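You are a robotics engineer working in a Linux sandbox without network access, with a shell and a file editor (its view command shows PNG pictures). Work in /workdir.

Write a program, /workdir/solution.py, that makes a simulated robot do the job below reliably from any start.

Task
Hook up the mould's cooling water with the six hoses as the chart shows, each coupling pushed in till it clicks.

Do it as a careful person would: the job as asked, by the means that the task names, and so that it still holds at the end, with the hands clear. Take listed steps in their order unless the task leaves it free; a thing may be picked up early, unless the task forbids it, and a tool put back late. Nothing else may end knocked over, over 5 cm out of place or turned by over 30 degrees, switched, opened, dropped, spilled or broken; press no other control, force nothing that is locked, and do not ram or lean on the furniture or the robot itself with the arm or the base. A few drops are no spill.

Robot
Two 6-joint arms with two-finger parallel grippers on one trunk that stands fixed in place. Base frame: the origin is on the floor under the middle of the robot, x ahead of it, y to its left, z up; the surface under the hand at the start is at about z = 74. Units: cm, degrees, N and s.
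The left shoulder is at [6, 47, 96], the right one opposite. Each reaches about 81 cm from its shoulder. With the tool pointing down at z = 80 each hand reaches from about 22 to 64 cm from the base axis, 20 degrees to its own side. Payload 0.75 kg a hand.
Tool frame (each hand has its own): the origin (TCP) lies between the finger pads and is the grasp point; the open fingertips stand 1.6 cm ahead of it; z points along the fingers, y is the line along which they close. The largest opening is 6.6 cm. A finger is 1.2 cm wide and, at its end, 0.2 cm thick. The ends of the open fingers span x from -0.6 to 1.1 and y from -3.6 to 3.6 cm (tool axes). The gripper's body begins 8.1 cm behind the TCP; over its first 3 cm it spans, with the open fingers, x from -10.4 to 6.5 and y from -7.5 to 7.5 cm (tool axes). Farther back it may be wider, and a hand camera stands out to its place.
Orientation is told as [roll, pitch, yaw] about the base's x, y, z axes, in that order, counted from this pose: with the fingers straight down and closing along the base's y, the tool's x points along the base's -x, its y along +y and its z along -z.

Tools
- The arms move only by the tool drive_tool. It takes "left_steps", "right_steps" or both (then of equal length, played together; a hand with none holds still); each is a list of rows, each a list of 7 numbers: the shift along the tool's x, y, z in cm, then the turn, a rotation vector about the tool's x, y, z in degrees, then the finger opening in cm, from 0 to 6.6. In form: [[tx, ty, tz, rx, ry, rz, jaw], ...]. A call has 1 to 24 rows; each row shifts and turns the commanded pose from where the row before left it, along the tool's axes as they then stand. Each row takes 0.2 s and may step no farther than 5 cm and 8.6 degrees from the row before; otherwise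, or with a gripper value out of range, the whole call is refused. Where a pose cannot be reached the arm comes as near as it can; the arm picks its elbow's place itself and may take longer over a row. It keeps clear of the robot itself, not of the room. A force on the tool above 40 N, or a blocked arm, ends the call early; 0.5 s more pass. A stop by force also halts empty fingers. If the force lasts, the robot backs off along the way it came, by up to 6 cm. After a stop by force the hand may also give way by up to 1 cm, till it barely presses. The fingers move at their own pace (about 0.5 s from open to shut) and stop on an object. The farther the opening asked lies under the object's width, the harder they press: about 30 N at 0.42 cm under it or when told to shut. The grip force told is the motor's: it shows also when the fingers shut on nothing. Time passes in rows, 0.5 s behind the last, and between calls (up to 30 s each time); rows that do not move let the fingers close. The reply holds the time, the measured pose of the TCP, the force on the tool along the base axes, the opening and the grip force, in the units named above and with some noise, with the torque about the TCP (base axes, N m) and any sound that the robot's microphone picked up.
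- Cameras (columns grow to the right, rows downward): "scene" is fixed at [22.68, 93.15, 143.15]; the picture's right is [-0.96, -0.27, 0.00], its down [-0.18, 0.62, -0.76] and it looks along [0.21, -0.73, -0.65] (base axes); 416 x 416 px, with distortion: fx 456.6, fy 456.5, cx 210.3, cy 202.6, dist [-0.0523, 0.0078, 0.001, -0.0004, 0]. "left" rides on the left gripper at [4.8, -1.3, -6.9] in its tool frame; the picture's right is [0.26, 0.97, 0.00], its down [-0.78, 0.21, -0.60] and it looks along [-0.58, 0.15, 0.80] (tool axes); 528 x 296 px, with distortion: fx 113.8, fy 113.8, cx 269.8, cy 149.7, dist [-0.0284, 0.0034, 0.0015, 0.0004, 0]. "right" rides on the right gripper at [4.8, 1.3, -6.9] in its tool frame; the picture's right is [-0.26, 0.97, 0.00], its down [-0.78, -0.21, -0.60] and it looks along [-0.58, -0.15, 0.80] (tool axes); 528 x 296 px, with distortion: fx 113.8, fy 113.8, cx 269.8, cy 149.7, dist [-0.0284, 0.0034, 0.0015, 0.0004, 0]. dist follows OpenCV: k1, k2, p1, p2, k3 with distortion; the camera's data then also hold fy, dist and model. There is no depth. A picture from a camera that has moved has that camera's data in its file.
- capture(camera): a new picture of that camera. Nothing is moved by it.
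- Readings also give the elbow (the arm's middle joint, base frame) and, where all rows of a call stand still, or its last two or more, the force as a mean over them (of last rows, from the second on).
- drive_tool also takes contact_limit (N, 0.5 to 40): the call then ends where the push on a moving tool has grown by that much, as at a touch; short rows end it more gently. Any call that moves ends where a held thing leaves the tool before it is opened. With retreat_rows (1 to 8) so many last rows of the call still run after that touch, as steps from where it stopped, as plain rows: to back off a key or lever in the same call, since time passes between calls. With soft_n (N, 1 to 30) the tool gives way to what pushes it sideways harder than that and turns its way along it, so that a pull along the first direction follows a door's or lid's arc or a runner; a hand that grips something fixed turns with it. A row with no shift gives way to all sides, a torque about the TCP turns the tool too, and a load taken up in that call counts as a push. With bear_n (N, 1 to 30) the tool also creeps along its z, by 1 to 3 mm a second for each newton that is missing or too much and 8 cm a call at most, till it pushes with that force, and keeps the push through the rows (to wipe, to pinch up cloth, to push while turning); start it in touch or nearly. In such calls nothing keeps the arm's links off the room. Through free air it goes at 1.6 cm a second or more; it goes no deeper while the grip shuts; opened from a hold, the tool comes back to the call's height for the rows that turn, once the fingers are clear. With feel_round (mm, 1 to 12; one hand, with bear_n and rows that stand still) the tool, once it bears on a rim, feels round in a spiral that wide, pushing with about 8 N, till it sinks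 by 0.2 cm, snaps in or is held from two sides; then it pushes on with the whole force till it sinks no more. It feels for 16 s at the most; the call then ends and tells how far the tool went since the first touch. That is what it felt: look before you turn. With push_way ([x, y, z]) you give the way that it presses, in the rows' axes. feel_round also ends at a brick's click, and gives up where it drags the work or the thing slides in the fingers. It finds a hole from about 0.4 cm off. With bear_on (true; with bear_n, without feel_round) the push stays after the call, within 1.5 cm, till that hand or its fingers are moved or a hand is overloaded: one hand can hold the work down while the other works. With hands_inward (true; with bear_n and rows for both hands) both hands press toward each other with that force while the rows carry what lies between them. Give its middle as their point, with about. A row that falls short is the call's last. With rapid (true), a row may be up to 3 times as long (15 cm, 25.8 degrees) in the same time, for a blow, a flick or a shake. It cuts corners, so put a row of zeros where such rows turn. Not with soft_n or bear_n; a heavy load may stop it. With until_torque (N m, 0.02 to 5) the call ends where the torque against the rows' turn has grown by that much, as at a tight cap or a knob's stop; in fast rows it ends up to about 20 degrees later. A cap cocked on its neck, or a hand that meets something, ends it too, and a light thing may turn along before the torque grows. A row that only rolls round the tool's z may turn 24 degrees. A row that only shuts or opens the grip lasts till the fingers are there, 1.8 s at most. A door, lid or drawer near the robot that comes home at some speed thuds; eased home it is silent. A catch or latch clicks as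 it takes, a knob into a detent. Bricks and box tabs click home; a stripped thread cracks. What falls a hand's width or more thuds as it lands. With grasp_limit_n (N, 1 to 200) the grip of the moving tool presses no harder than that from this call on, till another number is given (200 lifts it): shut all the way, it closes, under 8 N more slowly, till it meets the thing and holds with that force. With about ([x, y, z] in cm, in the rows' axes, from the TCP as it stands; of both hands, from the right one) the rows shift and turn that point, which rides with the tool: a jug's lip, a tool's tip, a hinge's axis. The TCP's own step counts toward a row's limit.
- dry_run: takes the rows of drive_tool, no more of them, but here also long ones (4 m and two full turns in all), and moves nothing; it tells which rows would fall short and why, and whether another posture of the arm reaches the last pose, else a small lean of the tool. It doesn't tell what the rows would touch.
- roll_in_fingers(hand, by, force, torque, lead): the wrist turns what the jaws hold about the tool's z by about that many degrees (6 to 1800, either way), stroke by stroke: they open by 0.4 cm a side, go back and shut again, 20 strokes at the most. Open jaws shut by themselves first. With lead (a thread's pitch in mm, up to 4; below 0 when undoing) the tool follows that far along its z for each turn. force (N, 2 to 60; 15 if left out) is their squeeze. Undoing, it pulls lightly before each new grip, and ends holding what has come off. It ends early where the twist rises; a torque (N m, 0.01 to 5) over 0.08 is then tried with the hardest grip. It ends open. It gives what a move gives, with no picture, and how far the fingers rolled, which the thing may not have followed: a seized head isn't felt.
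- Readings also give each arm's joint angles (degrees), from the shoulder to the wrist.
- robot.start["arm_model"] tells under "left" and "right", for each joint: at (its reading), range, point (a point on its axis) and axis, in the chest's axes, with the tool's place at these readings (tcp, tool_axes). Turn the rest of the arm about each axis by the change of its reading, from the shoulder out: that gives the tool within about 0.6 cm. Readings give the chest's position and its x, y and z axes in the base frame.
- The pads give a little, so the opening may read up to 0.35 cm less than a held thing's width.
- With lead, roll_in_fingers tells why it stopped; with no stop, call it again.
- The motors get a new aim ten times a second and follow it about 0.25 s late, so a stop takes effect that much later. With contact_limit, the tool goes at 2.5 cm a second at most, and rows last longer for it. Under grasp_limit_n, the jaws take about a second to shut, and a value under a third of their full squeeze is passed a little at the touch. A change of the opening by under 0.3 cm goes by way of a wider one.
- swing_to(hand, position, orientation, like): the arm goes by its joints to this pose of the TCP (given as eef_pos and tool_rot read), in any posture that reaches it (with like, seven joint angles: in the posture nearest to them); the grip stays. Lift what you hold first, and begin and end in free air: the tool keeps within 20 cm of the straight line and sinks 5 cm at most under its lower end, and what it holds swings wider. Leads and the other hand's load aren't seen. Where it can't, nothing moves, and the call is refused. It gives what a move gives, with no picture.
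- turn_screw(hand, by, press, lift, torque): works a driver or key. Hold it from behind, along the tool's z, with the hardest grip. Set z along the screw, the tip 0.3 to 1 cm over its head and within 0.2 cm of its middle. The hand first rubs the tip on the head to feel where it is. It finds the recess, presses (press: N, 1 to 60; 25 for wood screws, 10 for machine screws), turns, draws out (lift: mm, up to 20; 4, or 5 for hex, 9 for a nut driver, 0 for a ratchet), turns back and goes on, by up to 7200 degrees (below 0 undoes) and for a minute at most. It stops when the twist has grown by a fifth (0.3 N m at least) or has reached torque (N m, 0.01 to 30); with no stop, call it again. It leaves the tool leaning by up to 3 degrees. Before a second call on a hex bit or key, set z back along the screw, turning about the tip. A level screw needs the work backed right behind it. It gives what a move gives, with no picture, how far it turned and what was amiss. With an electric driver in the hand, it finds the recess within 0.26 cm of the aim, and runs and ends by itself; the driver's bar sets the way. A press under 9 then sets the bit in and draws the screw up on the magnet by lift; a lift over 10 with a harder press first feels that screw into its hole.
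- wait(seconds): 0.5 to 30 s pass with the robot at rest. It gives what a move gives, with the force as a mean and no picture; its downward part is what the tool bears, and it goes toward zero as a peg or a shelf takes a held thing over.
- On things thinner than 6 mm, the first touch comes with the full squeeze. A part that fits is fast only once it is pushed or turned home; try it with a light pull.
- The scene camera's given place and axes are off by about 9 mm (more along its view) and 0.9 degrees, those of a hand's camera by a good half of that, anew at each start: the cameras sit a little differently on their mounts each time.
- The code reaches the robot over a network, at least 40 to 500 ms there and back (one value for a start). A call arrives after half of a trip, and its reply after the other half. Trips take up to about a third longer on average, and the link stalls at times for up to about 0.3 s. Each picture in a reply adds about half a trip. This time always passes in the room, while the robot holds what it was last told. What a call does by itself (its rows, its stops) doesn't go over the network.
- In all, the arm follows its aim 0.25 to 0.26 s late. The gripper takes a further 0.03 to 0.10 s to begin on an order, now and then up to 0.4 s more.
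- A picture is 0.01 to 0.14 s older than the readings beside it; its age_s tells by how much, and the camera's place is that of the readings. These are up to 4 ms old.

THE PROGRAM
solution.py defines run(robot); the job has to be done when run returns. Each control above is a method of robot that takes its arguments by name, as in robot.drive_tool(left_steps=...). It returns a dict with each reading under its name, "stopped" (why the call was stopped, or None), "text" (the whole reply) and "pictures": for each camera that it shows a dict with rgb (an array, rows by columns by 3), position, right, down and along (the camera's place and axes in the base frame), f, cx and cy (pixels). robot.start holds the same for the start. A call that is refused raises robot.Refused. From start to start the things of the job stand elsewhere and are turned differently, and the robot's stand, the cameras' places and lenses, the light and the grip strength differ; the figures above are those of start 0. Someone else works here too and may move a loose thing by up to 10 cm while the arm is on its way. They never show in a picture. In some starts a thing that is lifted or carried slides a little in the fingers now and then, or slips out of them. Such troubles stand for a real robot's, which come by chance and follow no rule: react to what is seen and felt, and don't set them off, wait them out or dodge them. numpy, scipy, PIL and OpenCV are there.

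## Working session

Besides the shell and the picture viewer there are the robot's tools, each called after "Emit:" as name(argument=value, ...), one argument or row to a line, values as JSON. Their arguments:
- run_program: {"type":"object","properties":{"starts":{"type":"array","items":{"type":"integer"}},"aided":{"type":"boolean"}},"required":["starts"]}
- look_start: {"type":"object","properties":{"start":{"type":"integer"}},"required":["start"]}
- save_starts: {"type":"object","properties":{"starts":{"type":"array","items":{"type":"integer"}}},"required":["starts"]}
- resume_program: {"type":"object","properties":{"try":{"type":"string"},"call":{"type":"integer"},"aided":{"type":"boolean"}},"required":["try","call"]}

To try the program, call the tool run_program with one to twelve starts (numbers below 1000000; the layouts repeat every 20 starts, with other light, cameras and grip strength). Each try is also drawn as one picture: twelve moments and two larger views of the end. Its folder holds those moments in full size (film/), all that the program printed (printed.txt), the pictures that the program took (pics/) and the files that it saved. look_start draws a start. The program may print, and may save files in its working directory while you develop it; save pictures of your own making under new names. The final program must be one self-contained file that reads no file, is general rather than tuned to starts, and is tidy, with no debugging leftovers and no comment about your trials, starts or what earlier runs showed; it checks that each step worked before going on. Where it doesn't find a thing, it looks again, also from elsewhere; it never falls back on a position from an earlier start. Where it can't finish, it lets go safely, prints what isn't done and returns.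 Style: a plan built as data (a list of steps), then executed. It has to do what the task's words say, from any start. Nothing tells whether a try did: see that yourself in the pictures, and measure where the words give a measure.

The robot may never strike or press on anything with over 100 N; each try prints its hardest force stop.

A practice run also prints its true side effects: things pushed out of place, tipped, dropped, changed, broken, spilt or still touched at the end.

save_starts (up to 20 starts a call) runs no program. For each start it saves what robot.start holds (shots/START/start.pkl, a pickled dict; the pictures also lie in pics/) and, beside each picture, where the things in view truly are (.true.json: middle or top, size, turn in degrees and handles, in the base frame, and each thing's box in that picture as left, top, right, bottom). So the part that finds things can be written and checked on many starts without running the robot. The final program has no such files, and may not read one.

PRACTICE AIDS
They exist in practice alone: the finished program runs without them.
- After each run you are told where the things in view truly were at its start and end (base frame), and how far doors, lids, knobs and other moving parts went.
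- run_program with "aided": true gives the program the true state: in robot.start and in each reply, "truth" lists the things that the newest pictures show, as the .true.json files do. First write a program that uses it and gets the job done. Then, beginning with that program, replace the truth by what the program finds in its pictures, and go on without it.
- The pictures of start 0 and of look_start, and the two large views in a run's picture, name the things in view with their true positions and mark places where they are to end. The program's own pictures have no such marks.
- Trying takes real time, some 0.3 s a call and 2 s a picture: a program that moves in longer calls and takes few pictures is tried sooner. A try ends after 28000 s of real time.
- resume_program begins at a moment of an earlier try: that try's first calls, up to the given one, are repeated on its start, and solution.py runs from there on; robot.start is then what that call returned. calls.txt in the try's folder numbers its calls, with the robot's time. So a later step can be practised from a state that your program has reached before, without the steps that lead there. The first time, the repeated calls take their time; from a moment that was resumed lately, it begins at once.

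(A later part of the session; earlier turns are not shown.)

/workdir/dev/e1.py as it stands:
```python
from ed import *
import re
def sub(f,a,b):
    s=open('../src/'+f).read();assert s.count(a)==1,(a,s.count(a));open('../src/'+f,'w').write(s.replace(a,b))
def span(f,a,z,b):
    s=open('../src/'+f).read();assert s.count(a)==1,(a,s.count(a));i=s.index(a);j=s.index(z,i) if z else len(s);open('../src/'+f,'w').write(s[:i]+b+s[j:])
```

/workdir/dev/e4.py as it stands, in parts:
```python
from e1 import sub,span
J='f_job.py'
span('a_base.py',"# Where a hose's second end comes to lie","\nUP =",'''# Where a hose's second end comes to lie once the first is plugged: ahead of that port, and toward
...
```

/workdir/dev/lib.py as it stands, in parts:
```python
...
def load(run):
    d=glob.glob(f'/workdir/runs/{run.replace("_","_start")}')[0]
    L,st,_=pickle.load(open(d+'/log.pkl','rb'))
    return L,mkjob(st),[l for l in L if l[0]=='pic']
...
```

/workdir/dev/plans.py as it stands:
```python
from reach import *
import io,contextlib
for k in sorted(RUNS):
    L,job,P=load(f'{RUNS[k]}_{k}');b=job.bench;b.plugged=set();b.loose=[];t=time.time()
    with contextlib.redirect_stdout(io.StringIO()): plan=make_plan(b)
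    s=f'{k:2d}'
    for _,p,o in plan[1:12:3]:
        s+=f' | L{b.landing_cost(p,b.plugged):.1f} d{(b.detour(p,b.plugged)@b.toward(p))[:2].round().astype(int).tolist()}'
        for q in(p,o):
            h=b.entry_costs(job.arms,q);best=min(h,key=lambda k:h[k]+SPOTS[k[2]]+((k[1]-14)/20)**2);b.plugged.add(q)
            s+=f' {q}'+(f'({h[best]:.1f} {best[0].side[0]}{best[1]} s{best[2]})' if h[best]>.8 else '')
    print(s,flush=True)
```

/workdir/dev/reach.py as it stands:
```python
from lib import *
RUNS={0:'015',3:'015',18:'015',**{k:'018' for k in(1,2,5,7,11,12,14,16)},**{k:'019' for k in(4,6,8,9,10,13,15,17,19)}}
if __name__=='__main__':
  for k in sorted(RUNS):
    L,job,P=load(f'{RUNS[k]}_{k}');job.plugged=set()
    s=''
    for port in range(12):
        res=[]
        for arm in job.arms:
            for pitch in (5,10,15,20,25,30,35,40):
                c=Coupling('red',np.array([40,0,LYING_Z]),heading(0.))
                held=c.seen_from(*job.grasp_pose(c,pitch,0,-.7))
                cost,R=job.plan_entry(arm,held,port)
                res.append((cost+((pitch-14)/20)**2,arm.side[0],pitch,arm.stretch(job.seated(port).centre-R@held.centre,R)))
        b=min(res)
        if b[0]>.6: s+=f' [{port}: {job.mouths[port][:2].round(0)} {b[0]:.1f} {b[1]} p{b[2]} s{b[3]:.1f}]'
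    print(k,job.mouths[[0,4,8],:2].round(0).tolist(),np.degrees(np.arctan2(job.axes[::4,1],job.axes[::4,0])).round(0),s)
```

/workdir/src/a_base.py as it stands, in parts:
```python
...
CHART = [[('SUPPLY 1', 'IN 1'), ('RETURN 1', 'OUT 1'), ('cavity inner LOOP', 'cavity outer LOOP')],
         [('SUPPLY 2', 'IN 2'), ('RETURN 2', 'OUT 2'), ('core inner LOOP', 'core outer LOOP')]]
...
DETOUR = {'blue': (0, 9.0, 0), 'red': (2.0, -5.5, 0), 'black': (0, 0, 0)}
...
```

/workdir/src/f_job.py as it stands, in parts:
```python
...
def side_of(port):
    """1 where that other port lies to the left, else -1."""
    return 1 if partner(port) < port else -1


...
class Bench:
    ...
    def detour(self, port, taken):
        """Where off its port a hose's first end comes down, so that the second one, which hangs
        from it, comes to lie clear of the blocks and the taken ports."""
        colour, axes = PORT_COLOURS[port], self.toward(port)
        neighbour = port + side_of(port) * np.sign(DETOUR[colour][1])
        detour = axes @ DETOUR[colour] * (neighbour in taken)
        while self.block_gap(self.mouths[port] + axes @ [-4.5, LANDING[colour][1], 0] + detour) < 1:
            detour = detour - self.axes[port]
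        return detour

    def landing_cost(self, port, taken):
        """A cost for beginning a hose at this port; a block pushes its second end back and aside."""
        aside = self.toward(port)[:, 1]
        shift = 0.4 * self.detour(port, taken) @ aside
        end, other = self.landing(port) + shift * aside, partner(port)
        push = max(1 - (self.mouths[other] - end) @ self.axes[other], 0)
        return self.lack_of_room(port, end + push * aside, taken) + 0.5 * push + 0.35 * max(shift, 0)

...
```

```bash
cd /workdir/dev && python3 - <<'E'
from e1 import sub
sub('f_job.py',"neighbour = port + side_of(port) * np.sign(DETOUR[colour][1])","neighbour = port - side_of(port) * np.sign(DETOUR[colour][1])")
E
cd .. && python3 build.py TRIES=4 && cd dev && time python3 plans.py; cat geo.py; python3 geo.py
```

```text
1801 lines
 0 | L0.0 d[0, 0] 5 2 | L0.4 d[1, -5] 3 4 | L0.0 d[0, 0] 7 8 | L1.3 d[0, 9] 6 9
 1 | L0.0 d[0, 0] 5 2 | L0.0 d[2, -5] 3 4 | L0.0 d[0, 0] 6 9 | L0.0 d[2, -5] 7 8
 2 | L0.0 d[0, 0] 4 3(6.8 l25 s-0.7) | L1.3 d[0, 9] 5 2(2.6 l25 s-0.7) | L0.0 d[0, 0] 6 9 | L0.8 d[2, -5] 7 8
 3 | L0.0 d[0, 0] 5 2 | L0.1 d[2, -5] 4 3 | L0.0 d[0, 0] 6 9 | L0.0 d[2, -5] 7 8
 4 | L0.0 d[0, 0] 8 7 | L1.3 d[0, 9] 9 6 | L0.0 d[0, 0] 5 2 | L0.9 d[2, -5] 4 3
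 5 | L0.0 d[0, 0] 5 2 | L0.0 d[2, -5] 4 3 | L0.0 d[0, 0] 6 9 | L0.6 d[1, -5] 8 7
 6 | L0.0 d[0, 0] 5 2 | L0.0 d[2, -5] 4 3 | L0.0 d[0, 0] 6 9 | L0.7 d[2, -5] 7 8
 7 | L0.0 d[-1, 0] 5 2 | L1.2 d[2, -5] 3 4 | L0.0 d[0, 0] 8 7 | L1.3 d[-1, 9] 6 9
 8 | L0.0 d[0, 0] 5(0.9 r25 s-0.7) 2 | L0.1 d[2, -5] 3 4(1.1 l30 s-0.7) | L0.0 d[0, 0] 8 7 | L1.3 d[0, 9] 6 9
 9 | L0.0 d[0, 0] 4 3 | L1.3 d[0, 9] 5 2 | L0.0 d[-1, 0] 6 9 | L0.0 d[2, -5] 8 7(1.7 r35 s-0.7)
10 | L0.0 d[0, 0] 5 2 | L0.0 d[2, -5] 3 4 | L0.0 d[0, 0] 6 9 | L1.1 d[2, -5] 7 8
11 | L0.0 d[-2, 0] 5 2 | L0.2 d[2, -5] 3 4(2.3 l35 s-0.7) | L0.0 d[0, 0] 6 9 | L0.0 d[2, -5] 7 8
12 | L0.0 d[0, 0] 5 2 | L0.3 d[2, -5] 3 4 | L0.0 d[0, 0] 6 9 | L0.0 d[2, -5] 7 8
13 | L0.0 d[0, 0] 5 2 | L1.0 d[2, -5] 4 3 | L0.0 d[0, 0] 7 8(2.0 r15 s0.1) | L1.3 d[0, 9] 6 9
14 | L0.0 d[0, 0] 5 2 | L0.0 d[2, -5] 3 4(1.0 l30 s-0.7) | L0.0 d[0, 0] 6 9 | L0.4 d[2, -5] 8 7
15 | L0.0 d[0, 0] 5 2 | L1.3 d[2, -5] 4 3 | L0.0 d[0, 0] 6 9 | L0.6 d[2, -5] 8 7
16 | L0.0 d[0, 0] 5 2 | L0.0 d[2, -5] 4 3(1.0 r30 s-0.7) | L0.0 d[0, 0] 7 8 | L1.3 d[0, 9] 6 9
17 | L0.0 d[0, 0] 4 3 | L1.3 d[0, 9] 5 2 | L0.0 d[0, 0] 6 9 | L1.1 d[2, -5] 7 8
18 | L0.0 d[-1, 0] 5 2 | L0.6 d[2, -5] 3 4 | L0.0 d[0, 0] 6 9 | L0.6 d[2, -5] 8 7(1.3 r25 s-0.7)
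19 | L0.0 d[0, 0] 4 3 | L1.3 d[0, 9] 5 2 | L0.0 d[0, 0] 7 8(5.1 r15 s0.1) | L1.3 d[0, 9] 6 9
from reach import *
for k in sorted(RUNS):
    L,job,P=load(f'{RUNS[k]}_{k}');m,a=job.mouths,job.axes;s=f'{k:2d} man x{m[5,0]:.0f} y{m[5:7,1].mean():.0f} yaw{np.degrees(np.arctan2(a[5,1],a[5,0])):.0f}'
    for i,j,sg in((4,3,1),(7,8,-1)):
        d=(m[j]-m[i])@frame_along(a[i]);s+=f' | gap {sg*d[1]:.1f} depth {d[0]:.1f} yaw-out {sg*np.degrees(np.arcsin(np.cross(a[i],a[j])[2])):.0f}'
    print(s)
 0 man x53 y10 yaw-0 | gap 6.8 depth 2.6 yaw-out -8 | gap 8.6 depth 3.2 yaw-out 27
 1 man x53 y1 yaw1 | gap 9.0 depth -2.3 yaw-out -1 | gap 8.6 depth 1.2 yaw-out -15
 2 man x58 y-15 yaw0 | gap 8.1 depth 4.0 yaw-out 19 | gap 8.4 depth 2.5 yaw-out 13
 3 man x53 y0 yaw1 | gap 8.8 depth 0.4 yaw-out 11 | gap 9.1 depth -0.8 yaw-out 1
 4 man x52 y-10 yaw0 | gap 7.0 depth 3.3 yaw-out -3 | gap 5.7 depth -1.7 yaw-out -0
 5 man x49 y-5 yaw0 | gap 9.2 depth 0.5 yaw-out -7 | gap 6.8 depth 2.2 yaw-out -6
 6 man x54 y-0 yaw0 | gap 8.7 depth 1.9 yaw-out 5 | gap 8.6 depth 0.2 yaw-out 15
 7 man x58 y-10 yaw0 | gap 6.9 depth -4.4 yaw-out -5 | gap 6.4 depth -4.0 yaw-out 2
 8 man x58 y-5 yaw0 | gap 8.0 depth -1.4 yaw-out 1 | gap 6.1 depth -2.6 yaw-out 2
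 9 man x58 y6 yaw0 | gap 6.0 depth -0.1 yaw-out 6 | gap 8.9 depth -3.8 yaw-out -7
10 man x58 y-15 yaw0 | gap 8.4 depth -1.5 yaw-out 4 | gap 8.2 depth 0.7 yaw-out 15
11 man x58 y-5 yaw-0 | gap 8.3 depth -5.0 yaw-out -12 | gap 9.2 depth 0.0 yaw-out -12
12 man x57 y-11 yaw-1 | gap 7.8 depth -2.7 yaw-out 1 | gap 9.6 depth -0.1 yaw-out 1
13 man x53 y-0 yaw-0 | gap 8.5 depth 3.5 yaw-out 17 | gap 6.3 depth 3.5 yaw-out 23
14 man x59 y-5 yaw0 | gap 9.0 depth -2.7 yaw-out 5 | gap 8.0 depth -2.8 yaw-out 8
15 man x52 y-0 yaw0 | gap 8.2 depth -0.4 yaw-out 16 | gap 7.3 depth -2.2 yaw-out -6
16 man x58 y-15 yaw-1 | gap 9.4 depth -0.9 yaw-out 9 | gap 9.0 depth 3.3 yaw-out 26
17 man x53 y-5 yaw0 | gap 5.9 depth 1.3 yaw-out 19 | gap 7.2 depth 4.0 yaw-out 3
18 man x57 y5 yaw0 | gap 7.6 depth -4.5 yaw-out -8 | gap 7.7 depth -1.4 yaw-out 5
19 man x53 y-16 yaw-0 | gap 7.0 depth 0.5 yaw-out 11 | gap 6.0 depth 4.6 yaw-out 25
real	1m28.837s
user	1m28.676s
sys	0m0.244s
```

```bash
cd /workdir/dev && cat > halves.py <<'E'
from reach import *
for k in sorted(RUNS):
    L,job,P=load(f'{RUNS[k]}_{k}');b=job.bench;b.plugged=set();b.loose=[];s=f'{k:2d}'
    for half in CHART:
        B,R=map(ports_of,half[:2])
        s+=' | BF '+'/'.join('%.1f'%b.landing_cost(p,B) for p in R)+' RF '+'/'.join('%.1f'%b.landing_cost(p,()) for p in R)+' + '+'/'.join('%.1f'%b.landing_cost(p,R) for p in B)
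    print(s)
E
python3 halves.py
```

```text
 0 | BF 0.7/0.4 RF 0.0/0.0 + 1.3/1.6 | BF 1.9/12.3 RF 0.0/3.2 + 1.3/3.4
 1 | BF 0.3/0.0 RF 0.3/0.0 + 2.9/2.9 | BF 0.0/0.0 RF 0.0/0.0 + 3.6/3.6
 2 | BF 1.5/10.6 RF 0.0/2.8 + 1.3/2.8 | BF 0.8/5.6 RF 0.0/1.6 + 1.3/1.4
 3 | BF 0.1/0.7 RF 0.0/0.3 + 1.9/1.7 | BF 0.0/0.0 RF 0.0/0.0 + 3.0/3.0
 4 | BF 0.9/2.3 RF 0.0/0.5 + 1.3/1.3 | BF 2.4/2.4 RF 0.0/0.0 + 1.3/1.3
 5 | BF 0.0/0.0 RF 0.0/0.0 + 3.6/3.6 | BF 0.8/0.6 RF 0.0/0.0 + 1.3/1.3
 6 | BF 0.0/1.2 RF 0.0/0.5 + 2.2/2.0 | BF 0.7/2.0 RF 0.0/0.6 + 1.4/1.3
 7 | BF 4.7/1.2 RF 1.2/0.0 + 1.3/1.3 | BF 5.4/1.8 RF 1.2/0.0 + 1.3/1.3
 8 | BF 0.1/0.1 RF 0.0/0.0 + 1.8/1.8 | BF 3.6/2.1 RF 0.5/0.0 + 1.3/1.3
 9 | BF 2.6/2.6 RF 0.0/0.0 + 1.3/1.3 | BF 2.1/0.0 RF 1.0/0.0 + 3.3/2.7
10 | BF 0.1/0.0 RF 0.0/0.0 + 1.9/2.0 | BF 1.1/3.3 RF 0.0/0.8 + 1.3/1.3
11 | BF 4.0/0.2 RF 1.4/0.0 + 3.0/1.8 | BF 0.0/0.0 RF 0.0/0.0 + 3.9/3.7
12 | BF 1.8/0.3 RF 0.5/0.0 + 1.6/1.7 | BF 0.0/0.0 RF 0.0/0.0 + 3.3/3.3
13 | BF 1.0/8.7 RF 0.0/2.4 + 1.3/2.4 | BF 3.9/13.5 RF 0.0/3.0 + 1.3/3.1
14 | BF 0.9/0.0 RF 0.6/0.0 + 2.5/2.7 | BF 2.3/0.4 RF 0.7/0.0 + 1.3/1.6
15 | BF 1.3/1.7 RF 0.0/0.4 + 1.3/1.3 | BF 0.9/0.6 RF 0.1/0.0 + 1.7/1.4
16 | BF 0.0/0.0 RF 0.0/0.0 + 2.6/2.6 | BF 1.4/11.9 RF 0.0/3.2 + 1.3/3.4
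17 | BF 3.8/8.1 RF 0.0/1.5 + 1.3/1.5 | BF 1.1/5.3 RF 0.0/1.4 + 1.3/1.3
18 | BF 4.1/0.6 RF 1.2/0.0 + 2.1/1.4 | BF 0.7/0.6 RF 0.0/0.0 + 1.3/1.3
19 | BF 1.9/2.5 RF 0.0/0.3 + 1.3/1.3 | BF 4.3/16.6 RF 0.0/3.7 + 1.3/3.9
```

Emit:
run_program(
  starts=[119,113,102,116,117,100,109,104],
  aided=true,
)

```text
start 119: the program ran to its end; ended at 761 s after 483 calls; force stops 0; side effects: none; picture: runs/024_start119/film.png
truly, at the start (base frame, cm): black hose middle [42.8, 31.9, 74.6]; hose coupling middle [52.3, 33.3, 74.9], turned -104.0 degrees; hose coupling middle [50.6, 26.3, 74.9], turned -104.0 degrees; red hose middle [30.9, 2.5, 74.6]; hose coupling middle [40.6, 6.1, 74.9], turned -90.0 degrees; hose coupling middle [40.6, -1.1, 74.9], turned -90.0 degrees; blue hose middle [34.5, -10.6, 74.6]; hose coupling middle [46.6, -7.6, 74.9], turned -93.0 degrees; hose coupling middle [46.3, -14.8, 74.9], turned -93.0 degrees; blue hose middle [33.2, -19.7, 77.1]; hose coupling middle [44.7, -18.5, 75.0], turned 111.0 degrees; hose coupling middle [44.9, -20.3, 75.4], turned 18.0 degrees; red hose middle [24.5, -25.5, 74.6]; hose coupling middle [34.1, -21.6, 74.9], turned -89.0 degrees; hose coupling middle [34.3, -29.1, 74.9], turned -90.0 degrees; black hose middle [32.5, -47.7, 74.6]
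truly, at the end (base frame, cm): black hose middle [40.8, 9.1, 77.7]; hose coupling middle [48.7, 14.7, 78.1], turned -80.0 degrees; hose coupling middle [50.2, 6.7, 78.2], turned -80.0 degrees; red hose middle [42.0, -5.9, 77.5]; hose coupling middle [51.8, -1.9, 78.1], turned -82.0 degrees; hose coupling middle [51.4, -8.8, 78.2], turned -88.0 degrees; blue hose middle [39.7, -6.2, 77.2]; hose coupling middle [51.1, 2.1, 78.2], turned -78.0 degrees; hose coupling middle [51.4, -12.9, 78.2], turned -91.0 degrees; blue hose middle [41.4, -23.5, 77.4]; hose coupling middle [54.4, -30.5, 78.2], turned 66.0 degrees; hose coupling middle [51.3, -17.1, 78.1], turned 91.0 degrees; red hose middle [44.6, -24.2, 76.8]; hose coupling middle [51.4, -21.3, 78.2], turned -91.0 degrees; hose coupling middle [56.1, -26.7, 78.1], turned -108.0 degrees; black hose middle [42.6, -34.6, 77.7]
All six hoses are connected.

start 113: the program ran to its end; ended at 812 s after 429 calls; force stops 0; side effects: none; picture: runs/024_start113/film.png
truly, at the start (base frame, cm): black hose middle [45.1, 42.0, 74.6]; hose coupling middle [51.9, 48.7, 74.9], turned -68.0 degrees; hose coupling middle [54.7, 42.0, 74.9], turned -68.0 degrees; red hose middle [30.4, 23.6, 74.6]; hose coupling middle [40.1, 27.3, 74.9], turned -90.0 degrees; hose coupling middle [40.1, 20.1, 74.9], turned -89.0 degrees; blue hose middle [26.4, 5.9, 74.6]; hose coupling middle [38.5, 8.9, 74.9], turned -93.0 degrees; hose coupling middle [38.2, 1.7, 74.9], turned -93.0 degrees; blue hose middle [25.9, -9.0, 74.6]; hose coupling middle [36.9, -3.2, 74.9], turned -79.0 degrees; hose coupling middle [38.3, -10.2, 74.9], turned -79.0 degrees; red hose middle [29.0, -22.8, 74.6]; hose coupling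 middle [38.6, -19.1, 74.9], turned -89.0 degrees; hose coupling middle [38.8, -26.1, 74.9], turned -88.0 degrees; black hose middle [33.3, -36.2, 74.6]
truly, at the end (base frame, cm): black hose middle [42.8, 24.1, 77.7]; hose coupling middle [50.0, 30.6, 78.2], turned -73.0 degrees; hose coupling middle [52.4, 22.8, 78.2], turned -74.0 degrees; red hose middle [43.8, 10.4, 77.2]; hose coupling middle [54.9, 14.4, 78.1], turned -76.0 degrees; hose coupling middle [51.4, 6.3, 78.2], turned -89.0 degrees; blue hose middle [41.2, 10.0, 76.8]; hose coupling middle [53.7, 18.3, 78.1], turned -73.0 degrees; hose coupling middle [51.3, 2.2, 78.2], turned -93.0 degrees; blue hose middle [40.9, -8.1, 76.9]; hose coupling middle [51.4, -2.1, 78.2], turned -90.0 degrees; hose coupling middle [53.4, -15.8, 78.2], turned -113.0 degrees; red hose middle [43.9, -8.8, 77.0]; hose coupling middle [51.4, -6.2, 78.2], turned -93.0 degrees; hose coupling middle [54.9, -12.0, 78.1], turned -107.0 degrees; black hose middle [41.8, -20.3, 77.7]
All six hoses are connected.

start 102: the program ran to its end; ended at 1064 s after 589 calls; force stops 0; side effects: none; picture: runs/024_start102/film.png
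truly, at the start (base frame, cm): black hose middle [35.3, 23.3, 74.6]; hose coupling middle [44.8, 24.1, 74.9], turned -108.0 degrees; hose coupling middle [42.6, 17.2, 74.9], turned -108.0 degrees; red hose middle [34.9, 3.0, 74.6]; hose coupling middle [41.7, 10.6, 74.9], turned -62.0 degrees; hose coupling middle [45.1, 4.3, 74.9], turned -62.0 degrees; blue hose middle [31.9, -10.8, 74.6]; hose coupling middle [43.3, -5.7, 74.9], turned -83.0 degrees; hose coupling middle [44.2, -12.9, 74.9], turned -83.0 degrees; blue hose middle [42.2, -16.1, 76.4]; hose coupling middle [53.7, -19.9, 74.9], turned -125.0 degrees; hose coupling middle [49.6, -25.7, 74.9], turned -125.0 degrees; red hose middle [30.3, -27.7, 74.6]; hose coupling middle [38.6, -21.7, 74.9], turned -75.0 degrees; hose coupling middle [40.5, -28.7, 74.9], turned -75.0 degrees; black hose middle [41.4, -39.0, 74.6]
truly, at the end (base frame, cm): black hose middle [48.0, 8.2, 77.6]; hose coupling middle [55.0, 15.0, 78.1], turned -71.0 degrees; hose coupling middle [57.6, 7.3, 78.2], turned -72.0 degrees; red hose middle [46.7, -5.6, 75.9]; hose coupling middle [56.2, -1.4, 74.9], turned -87.0 degrees; hose coupling middle [56.4, -8.8, 78.1], turned -89.0 degrees; blue hose middle [46.4, -5.2, 76.7]; hose coupling middle [59.0, 2.9, 78.1], turned -73.0 degrees; hose coupling middle [56.4, -12.8, 78.2], turned -92.0 degrees; blue hose middle [45.8, -24.9, 78.8]; hose coupling middle [56.4, -17.2, 78.2], turned -89.0 degrees; hose coupling middle [58.0, -33.3, 78.2], turned -104.0 degrees; red hose middle [48.2, -25.3, 77.3]; hose coupling middle [56.4, -21.2, 78.2], turned -92.0 degrees; hose coupling middle [58.9, -29.4, 78.1], turned -100.0 degrees; black hose middle [47.4, -39.8, 77.7]
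Not connected: OUT 1

start 116: the program ran to its end; ended at 836 s after 472 calls; force stops 0; side effects: none; picture: runs/024_start116/film.png
truly, at the start (base frame, cm): black hose middle [52.6, 35.6, 74.6]; hose coupling middle [62.1, 34.2, 74.9], turned -120.0 degrees; hose coupling middle [58.5, 28.0, 74.9], turned -120.0 degrees; red hose middle [33.1, 4.8, 74.6]; hose coupling middle [42.2, 9.0, 74.9], turned -85.0 degrees; hose coupling middle [42.9, 3.8, 74.9], turned -75.0 degrees; blue hose middle [32.3, -15.1, 75.2]; hose coupling middle [43.5, -12.3, 75.2], turned 117.0 degrees; hose coupling middle [43.7, -15.2, 75.0], turned 77.0 degrees; blue hose middle [41.6, -20.8, 74.6]; hose coupling middle [53.7, -17.6, 74.9], turned -92.0 degrees; hose coupling middle [53.4, -24.8, 74.9], turned -92.0 degrees; red hose middle [31.7, -30.5, 74.6]; hose coupling middle [41.8, -28.6, 74.9], turned -100.0 degrees; hose coupling middle [40.5, -35.7, 74.9], turned -100.0 degrees; black hose middle [35.7, -51.5, 74.6]
truly, at the end (base frame, cm): black hose middle [44.7, 11.8, 77.6]; hose coupling middle [52.8, 17.2, 78.1], turned -81.0 degrees; hose coupling middle [54.1, 9.2, 78.2], turned -82.0 degrees; red hose middle [46.4, -5.0, 77.5]; hose coupling middle [55.5, 0.4, 78.2], turned -81.0 degrees; hose coupling middle [56.4, -8.7, 78.2], turned -89.0 degrees; blue hose middle [44.2, -5.2, 77.6]; hose coupling middle [56.4, -12.8, 78.2], turned 88.0 degrees; hose coupling middle [54.8, 4.5, 78.1], turned 102.0 degrees; blue hose middle [45.9, -24.4, 76.8]; hose coupling middle [56.4, -17.1, 78.2], turned -90.0 degrees; hose coupling middle [58.0, -33.4, 78.2], turned -116.0 degrees; red hose middle [48.6, -25.0, 77.8]; hose coupling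 middle [56.4, -21.2, 78.2], turned -92.0 degrees; hose coupling middle [59.6, -29.7, 78.2], turned -112.0 degrees; black hose middle [46.2, -37.2, 77.6]
All six hoses are connected.

start 117: the program ran to its end; ended at 956 s after 496 calls; force stops 0; side effects: none; picture: runs/024_start117/film.png
truly, at the start (base frame, cm): black hose middle [31.1, 25.7, 74.6]; hose coupling middle [37.0, 33.3, 74.9], turned -60.0 degrees; hose coupling middle [40.6, 27.0, 74.9], turned -60.0 degrees; red hose middle [30.3, 11.5, 75.1]; hose coupling middle [38.6, 16.7, 75.0], turned -78.0 degrees; hose coupling middle [39.9, 13.4, 74.9], turned -59.0 degrees; blue hose middle [26.3, 6.9, 74.8]; hose coupling middle [38.1, 4.6, 75.0], turned -117.0 degrees; hose coupling middle [36.6, 0.4, 74.9], turned -106.0 degrees; blue hose middle [30.7, -15.5, 74.6]; hose coupling middle [39.2, -6.4, 74.9], turned -60.0 degrees; hose coupling middle [42.8, -12.6, 74.9], turned -60.0 degrees; red hose middle [40.6, -26.4, 75.2]; hose coupling middle [49.8, -22.2, 74.9], turned -86.0 degrees; hose coupling middle [50.3, -29.3, 75.0], turned -85.0 degrees; black hose middle [26.1, -29.2, 74.6]
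truly, at the end (base frame, cm): black hose middle [40.2, 15.9, 77.7]; hose coupling middle [47.2, 22.7, 78.2], turned -70.0 degrees; hose coupling middle [49.9, 15.0, 78.2], turned -71.0 degrees; red hose middle [42.5, 3.3, 78.0]; hose coupling middle [51.4, 1.2, 78.2], turned 93.0 degrees; hose coupling middle [52.7, 6.8, 78.1], turned 105.0 degrees; blue hose middle [39.8, 2.7, 76.8]; hose coupling middle [51.4, 10.7, 78.1], turned -71.0 degrees; hose coupling middle [51.4, -2.9, 78.1], turned -91.0 degrees; blue hose middle [41.9, -15.7, 76.9]; hose coupling middle [51.4, -7.2, 78.2], turned -88.0 degrees; hose coupling middle [55.2, -22.5, 78.1], turned -94.0 degrees; red hose middle [44.1, -15.8, 78.4]; hose coupling middle [51.4, -11.3, 78.2], turned -91.0 degrees; hose coupling middle [55.5, -18.4, 78.2], turned -92.0 degrees; black hose middle [46.0, -30.9, 77.7]
All six hoses are connected.

start 100: the program ran to its end; ended at 749 s after 443 calls; force stops 0; side effects: none; picture: runs/024_start100/film.png
truly, at the start (base frame, cm): black hose middle [46.5, 57.3, 74.6]; hose coupling middle [56.1, 57.3, 74.9], turned -112.0 degrees; hose coupling middle [53.4, 50.6, 74.9], turned -112.0 degrees; red hose middle [34.2, 38.8, 74.6]; hose coupling middle [44.5, 39.0, 74.9], turned -109.0 degrees; hose coupling middle [42.2, 32.2, 74.9], turned -109.0 degrees; blue hose middle [33.0, 19.2, 74.6]; hose coupling middle [45.4, 17.9, 74.9], turned -113.0 degrees; hose coupling middle [42.7, 11.3, 74.9], turned -113.0 degrees; blue hose middle [26.4, 3.1, 74.6]; hose coupling middle [38.8, 4.1, 74.9], turned -103.0 degrees; hose coupling middle [37.3, -3.0, 74.9], turned -102.0 degrees; red hose middle [29.7, -9.9, 74.6]; hose coupling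 middle [39.9, -8.3, 74.9], turned -102.0 degrees; hose coupling middle [38.4, -15.4, 74.9], turned -102.0 degrees; black hose middle [33.9, -29.3, 74.6]
truly, at the end (base frame, cm): black hose middle [47.1, 37.5, 77.7]; hose coupling middle [56.5, 40.2, 78.2], turned -99.0 degrees; hose coupling middle [55.2, 32.2, 78.2], turned -99.0 degrees; red hose middle [43.2, 21.2, 77.7]; hose coupling middle [53.9, 23.4, 78.2], turned -98.0 degrees; hose coupling middle [51.4, 16.3, 78.2], turned -90.0 degrees; blue hose middle [40.8, 1.0, 76.7]; hose coupling middle [51.3, 7.9, 78.1], turned -89.0 degrees; hose coupling middle [52.9, -7.9, 78.1], turned -116.0 degrees; blue hose middle [41.6, 21.2, 77.0]; hose coupling middle [54.5, 27.5, 78.2], turned -96.0 degrees; hose coupling middle [51.4, 12.2, 78.2], turned -92.0 degrees; red hose middle [43.8, 0.3, 77.1]; hose coupling middle [51.4, 3.8, 78.3], turned -92.0 degrees; hose coupling middle [54.7, -4.3, 78.1], turned -112.0 degrees; black hose middle [41.0, -11.5, 77.7]
All six hoses are connected.

start 109: the program ran to its end; ended at 678 s after 424 calls; force stops 0; side effects: none; picture: runs/024_start109/film.png
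truly, at the start (base frame, cm): black hose middle [36.8, 38.9, 74.6]; hose coupling middle [46.1, 41.2, 74.9], turned -98.0 degrees; hose coupling middle [45.1, 34.0, 74.9], turned -98.0 degrees; red hose middle [38.4, 26.6, 74.6]; hose coupling middle [48.6, 27.8, 74.9], turned -104.0 degrees; hose coupling middle [46.9, 20.8, 74.9], turned -104.0 degrees; blue hose middle [37.3, 15.6, 74.6]; hose coupling middle [49.6, 13.6, 74.9], turned -116.0 degrees; hose coupling middle [46.4, 7.1, 74.9], turned -116.0 degrees; blue hose middle [34.3, -6.0, 74.6]; hose coupling middle [45.9, -1.2, 74.9], turned -84.0 degrees; hose coupling middle [46.6, -8.4, 74.9], turned -84.0 degrees; red hose middle [34.0, -18.5, 74.6]; hose coupling middle [43.7, -14.8, 74.9], turned -90.0 degrees; hose coupling middle [43.7, -22.0, 74.9], turned -90.0 degrees; black hose middle [31.4, -32.7, 74.6]
truly, at the end (base frame, cm): black hose middle [46.1, 29.0, 77.7]; hose coupling middle [54.5, 34.0, 78.2], turned -84.0 degrees; hose coupling middle [55.3, 25.9, 78.2], turned -84.0 degrees; red hose middle [46.7, 13.8, 77.5]; hose coupling middle [56.2, 17.2, 78.1], turned -86.0 degrees; hose coupling middle [56.4, 11.2, 78.2], turned -88.0 degrees; blue hose middle [44.4, 13.7, 77.3]; hose coupling middle [55.8, 21.3, 78.2], turned -83.0 degrees; hose coupling middle [56.4, 7.2, 78.2], turned -92.0 degrees; blue hose middle [43.5, -5.3, 76.9]; hose coupling middle [56.4, 2.8, 78.2], turned -88.0 degrees; hose coupling middle [53.0, -14.4, 78.2], turned -86.0 degrees; red hose middle [45.0, -5.2, 77.6]; hose coupling middle [56.3, -1.4, 78.2], turned -87.0 degrees; hose coupling middle [52.5, -10.3, 78.2], turned -86.0 degrees; black hose middle [45.4, -24.3, 77.7]
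All six hoses are connected.

start 104: the program ran to its end; ended at 647 s after 405 calls; force stops 0; side effects: none; picture: runs/024_start104/film.png
truly, at the start (base frame, cm): black hose middle [35.5, 23.4, 74.6]; hose coupling middle [42.7, 29.7, 74.9], turned -71.0 degrees; hose coupling middle [45.1, 23.0, 74.9], turned -70.0 degrees; red hose middle [41.6, 13.1, 74.6]; hose coupling middle [51.5, 15.8, 74.9], turned -96.0 degrees; hose coupling middle [50.8, 8.6, 74.9], turned -95.0 degrees; blue hose middle [31.9, 5.3, 74.6]; hose coupling middle [44.2, 3.0, 74.9], turned -117.0 degrees; hose coupling middle [40.9, -3.4, 74.9], turned -117.0 degrees; blue hose middle [34.0, -18.3, 74.6]; hose coupling middle [44.8, -12.0, 74.9], turned -77.0 degrees; hose coupling middle [46.4, -19.0, 74.9], turned -76.0 degrees; red hose middle [35.5, -32.2, 74.6]; hose coupling middle [43.9, -26.3, 74.9], turned -76.0 degrees; hose coupling middle [45.7, -33.3, 74.9], turned -76.0 degrees; black hose middle [34.9, -47.2, 74.6]
truly, at the end (base frame, cm): black hose middle [46.6, 16.8, 77.6]; hose coupling middle [55.7, 20.4, 78.2], turned -94.0 degrees; hose coupling middle [55.2, 12.2, 78.2], turned -94.0 degrees; red hose middle [43.6, 1.0, 77.3]; hose coupling middle [54.6, 3.4, 78.1], turned -96.0 degrees; hose coupling middle [51.4, -3.6, 78.3], turned -90.0 degrees; blue hose middle [41.7, 1.0, 77.0]; hose coupling middle [54.9, 7.5, 78.2], turned -91.0 degrees; hose coupling middle [51.4, -7.8, 78.2], turned -92.0 degrees; blue hose middle [38.9, -18.6, 77.2]; hose coupling middle [51.4, -12.1, 78.2], turned -89.0 degrees; hose coupling middle [49.7, -26.2, 78.2], turned -91.0 degrees; red hose middle [40.9, -18.6, 77.7]; hose coupling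 middle [51.4, -16.3, 78.2], turned -91.0 degrees; hose coupling middle [49.6, -22.0, 78.2], turned -89.0 degrees; black hose middle [40.8, -34.9, 77.6]
All six hoses are connected.
```

```bash
cd /workdir && cp -r src src_024 && cd dev && python3 sum.py 024_102 024_119 024_113 024_117
```

```text
## 024_102
64 c30 p13 L1 >P l k2.9 p20 r-20
104 c47 p17 L2 >4 r k0.9 p30 r6 t9 h30 h30 P23@1.3!
147 c74 p22 L1 >3 r k4.3 p35 r20 s-1.20 h25?0.64 E19.64 FAIL
174 c88 p26 L1 >3 r k4.5 p35 r20 s-1.20 h14,?0.47 E25.00 FAIL
202 c103 p30 L1 >3 r k4.4 p35 r20 s-1.20 w1.11 FAIL
229 c117 p34 L1 >3 r k4.4 p35 r20 s-1.20 h23,?0.68 E24.43 FAIL
265 c134 p39 L2 >T l k0.6 p15 w0.00
288 c145 p42 L1 >T l k0.0 p15
322 c164 p48 L1 >T l k0.8 p15
351 c178 p51 L1 >T l k0.5 p15
378 c191 p54 L1 >5 r k3.1 p15 r6 t13 h17 h16 P19@1.4!
434 c220 p59 L1 >2 l k2.5 p20 r-20 h21 E2.06 h21 P23@1.4!
482 c248 p64 L1 >P r k0.0 p15
511 c263 p68 L1 >P r k0.2 p10
540 c277 p72 L2 >6 r k0.9 p10 t12 h9 h9 P23@1.4!
584 c304 p77 L1 >9 r k0.8 p15 h17 h17 P23@1.3!
628 c333 p83 L2 >7 r k0.0 p15 t4 h17 h17 P25@1.4!
676 c363 p88 L1 >8 r k0.7 p15 r-12 h17 h18 P25@1.3!
716 c390 p93 L2 >T r k0.8 p10
740 c402 p96 L1 >10 r k0.0 p15 t8 h14 h14 P23@1.5!
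781 c428 p101 L1 >11 r k1.6 p20 h22 h21?0.63 P23@1.4!
827 c457 p106 L2 >1 l k0.4 p20 t7 h21 h21 P23@1.5!
870 c484 p111 L1 >0 l k0.3 p15 r-6 h15 h16 P23@1.4! EMPTY 3 EMPTY 3
930 c520 p119 L1 >3 r k12.7 p25 r6 s-7.00 down[0.13, 0.27, 0.81] w1.29 FAIL
974 c542 p126 L4 >3 r k12.2 p25 r6 s-7.00 down[0.22, 0.3, 0.82] w1.29 FAIL
998 c556 p130 L1 >3 r k13.6 p30 r6 s-7.00 down[0.21, 0.42, 0.77] w0.00 FAIL
1018 c567 p133 L1 >3 r k5.5 p35 r20 s-1.20 k8.6 p35 r20 s-1.20 w1.09 FAIL EMPTY 3 EMPTY 3 L 0
## 024_119
60 c32 p14 L1 >P r k2.3 p10
92 c49 p19 L2 >7 r k0.0 p15 t9 h17 h17 P23@1.2!
128 c75 p24 L1 >8 r k2.2 p15 r-6 s0.10 h19 E4.23 h19 P23@1.2!
171 c104 p30 L1 >P r k0.0 p15
203 c121 p35 L2 >T r k1.4 p15
242 c144 p43 L2 >6 r k0.0 p15 t15 h13 h13 P25@1.3!
282 c172 p48 L1 >9 r k0.0 p15 h16 h16 P23@1.3!
322 c201 p53 L1 >P l k3.8 p25 r-28
360 c218 p57 L2 >4 r k0.0 p15 t8 h16 h16 P23@1.2!
398 c244 p62 L1 >3 r k1.3 p30 r12 h33 h34 P14@0.2 h32 h32 P23@1.3!
462 c289 p72 L2 >T l k0.0 p15 down[-0.06, -0.31, 0.06]
485 c302 p75 L1 >5 r k0.0 p15 down[0.09, 0.1, 0.39] t13 h16 h16 P19@1.3!
535 c331 p80 L1 >2 r k0.9 p25 r-6 h25 h26 P23@1.3!
587 c362 p86 L2 >1 l k0.8 p5 t8 h5 h5 P26@1.3!
631 c393 p91 L1 >0 l k0.0 p15 h14 h15 P26@1.3!
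672 c422 p96 L2 >10 r k0.9 p10 down[0.32, 0.09, 0.16] t9 h11 h11 P25@1.3!
714 c452 p101 L1 >11 r k1.4 p20 h23 h23 P23@1.4! L 0
## 024_113
60 c26 p11 L1 >P r k0.0 p15
95 c41 p15 L2 >7 r k0.1 p15 t8 h17 h16 P19@1.2!
145 c68 p20 L1 >8 r k1.6 p15 h17 E4.14 h17 P23@1.3!
210 c101 p27 L1 >P l k0.0 p15
252 c120 p32 L2 >6 r k0.7 p20 t13 h22 h22 P23@1.2!
310 c150 p37 L1 >9 r k0.0 p15 h17 h16 P23@1.2!
367 c181 p43 L1 >P l k0.0 p15
399 c196 p47 L2 >5 l k1.0 p20 t10 h21 h21 P26@1.2!
454 c226 p52 L1 >2 l k0.8 p15 h15 h16 P25@1.1!
502 c255 p57 L2 >4 l k0.1 p15 t h17 h17 P26@1.2!
554 c285 p62 L1 >3 l k0.8 p20 r12 h22 h22 P23@1.2!
602 c313 p68 L2 >1 l k0.0 p15 t8 h15?0.62 h14?0.64 P23@1.4!
650 c340 p73 L1 >0 l k0.6 p10 h8 h7 P23@1.3!
700 c369 p78 L2 >10 r k0.0 p15 t8 h15 h15 P25@1.3!
748 c396 p83 L1 >11 r k0.4 p20 h21 h21 P23@1.3! L 0
## 024_117
65 c27 p11 L1 >P l k0.0 p15
122 c54 p21 L2 >T l k1.2 p15
150 c67 p24 L1 >T l k0.2 p15
180 c80 p27 L1 >4 l k0.4 p20 t8 h19 h19 P23@1.2!
228 c107 p32 L1 >3 l k0.6 p15 h17 h17 P23@1.4!
286 c138 p39 L1 >P r k0.0 p15
327 c156 p44 L2 >5 l k1.8 p20 t11 h21 h21 P19@1.4!
380 c182 p49 L1 >2 l k1.0 p15 r-6 h17 h17 P19@1.4!
437 c212 p55 L1 >P r k0.0 p15
493 c239 p65 L2 >T r k0.0 p15
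524 c253 p68 L1 >6 r k0.1 p15 t11 h17 h17 P19@1.3!
572 c279 p73 L1 >9 r k0.8 p15 h17 h16 P23@1.4!
623 c309 p79 L2 >7 r k0.0 p15 t6 h13 h13 P23@1.4!
674 c337 p84 L1 >8 r k0.5 p20 r-6 down[-0.36, -0.18, -0.24] h21 h21 P23@1.4!
723 c367 p90 L2 >10 r k0.0 p15 t8 h15 h16 P26@1.6!
773 c397 p95 L1 >11 r k1.4 p20 h23 h24 P23@1.4!
821 c424 p100 L2 >1 l k0.0 p15 t8 h17 h16 P14@0.1 h17 h17 P23@1.6!
888 c463 p107 L1 >0 l k0.0 p15 h16 h16 P23@1.6! L 0
```

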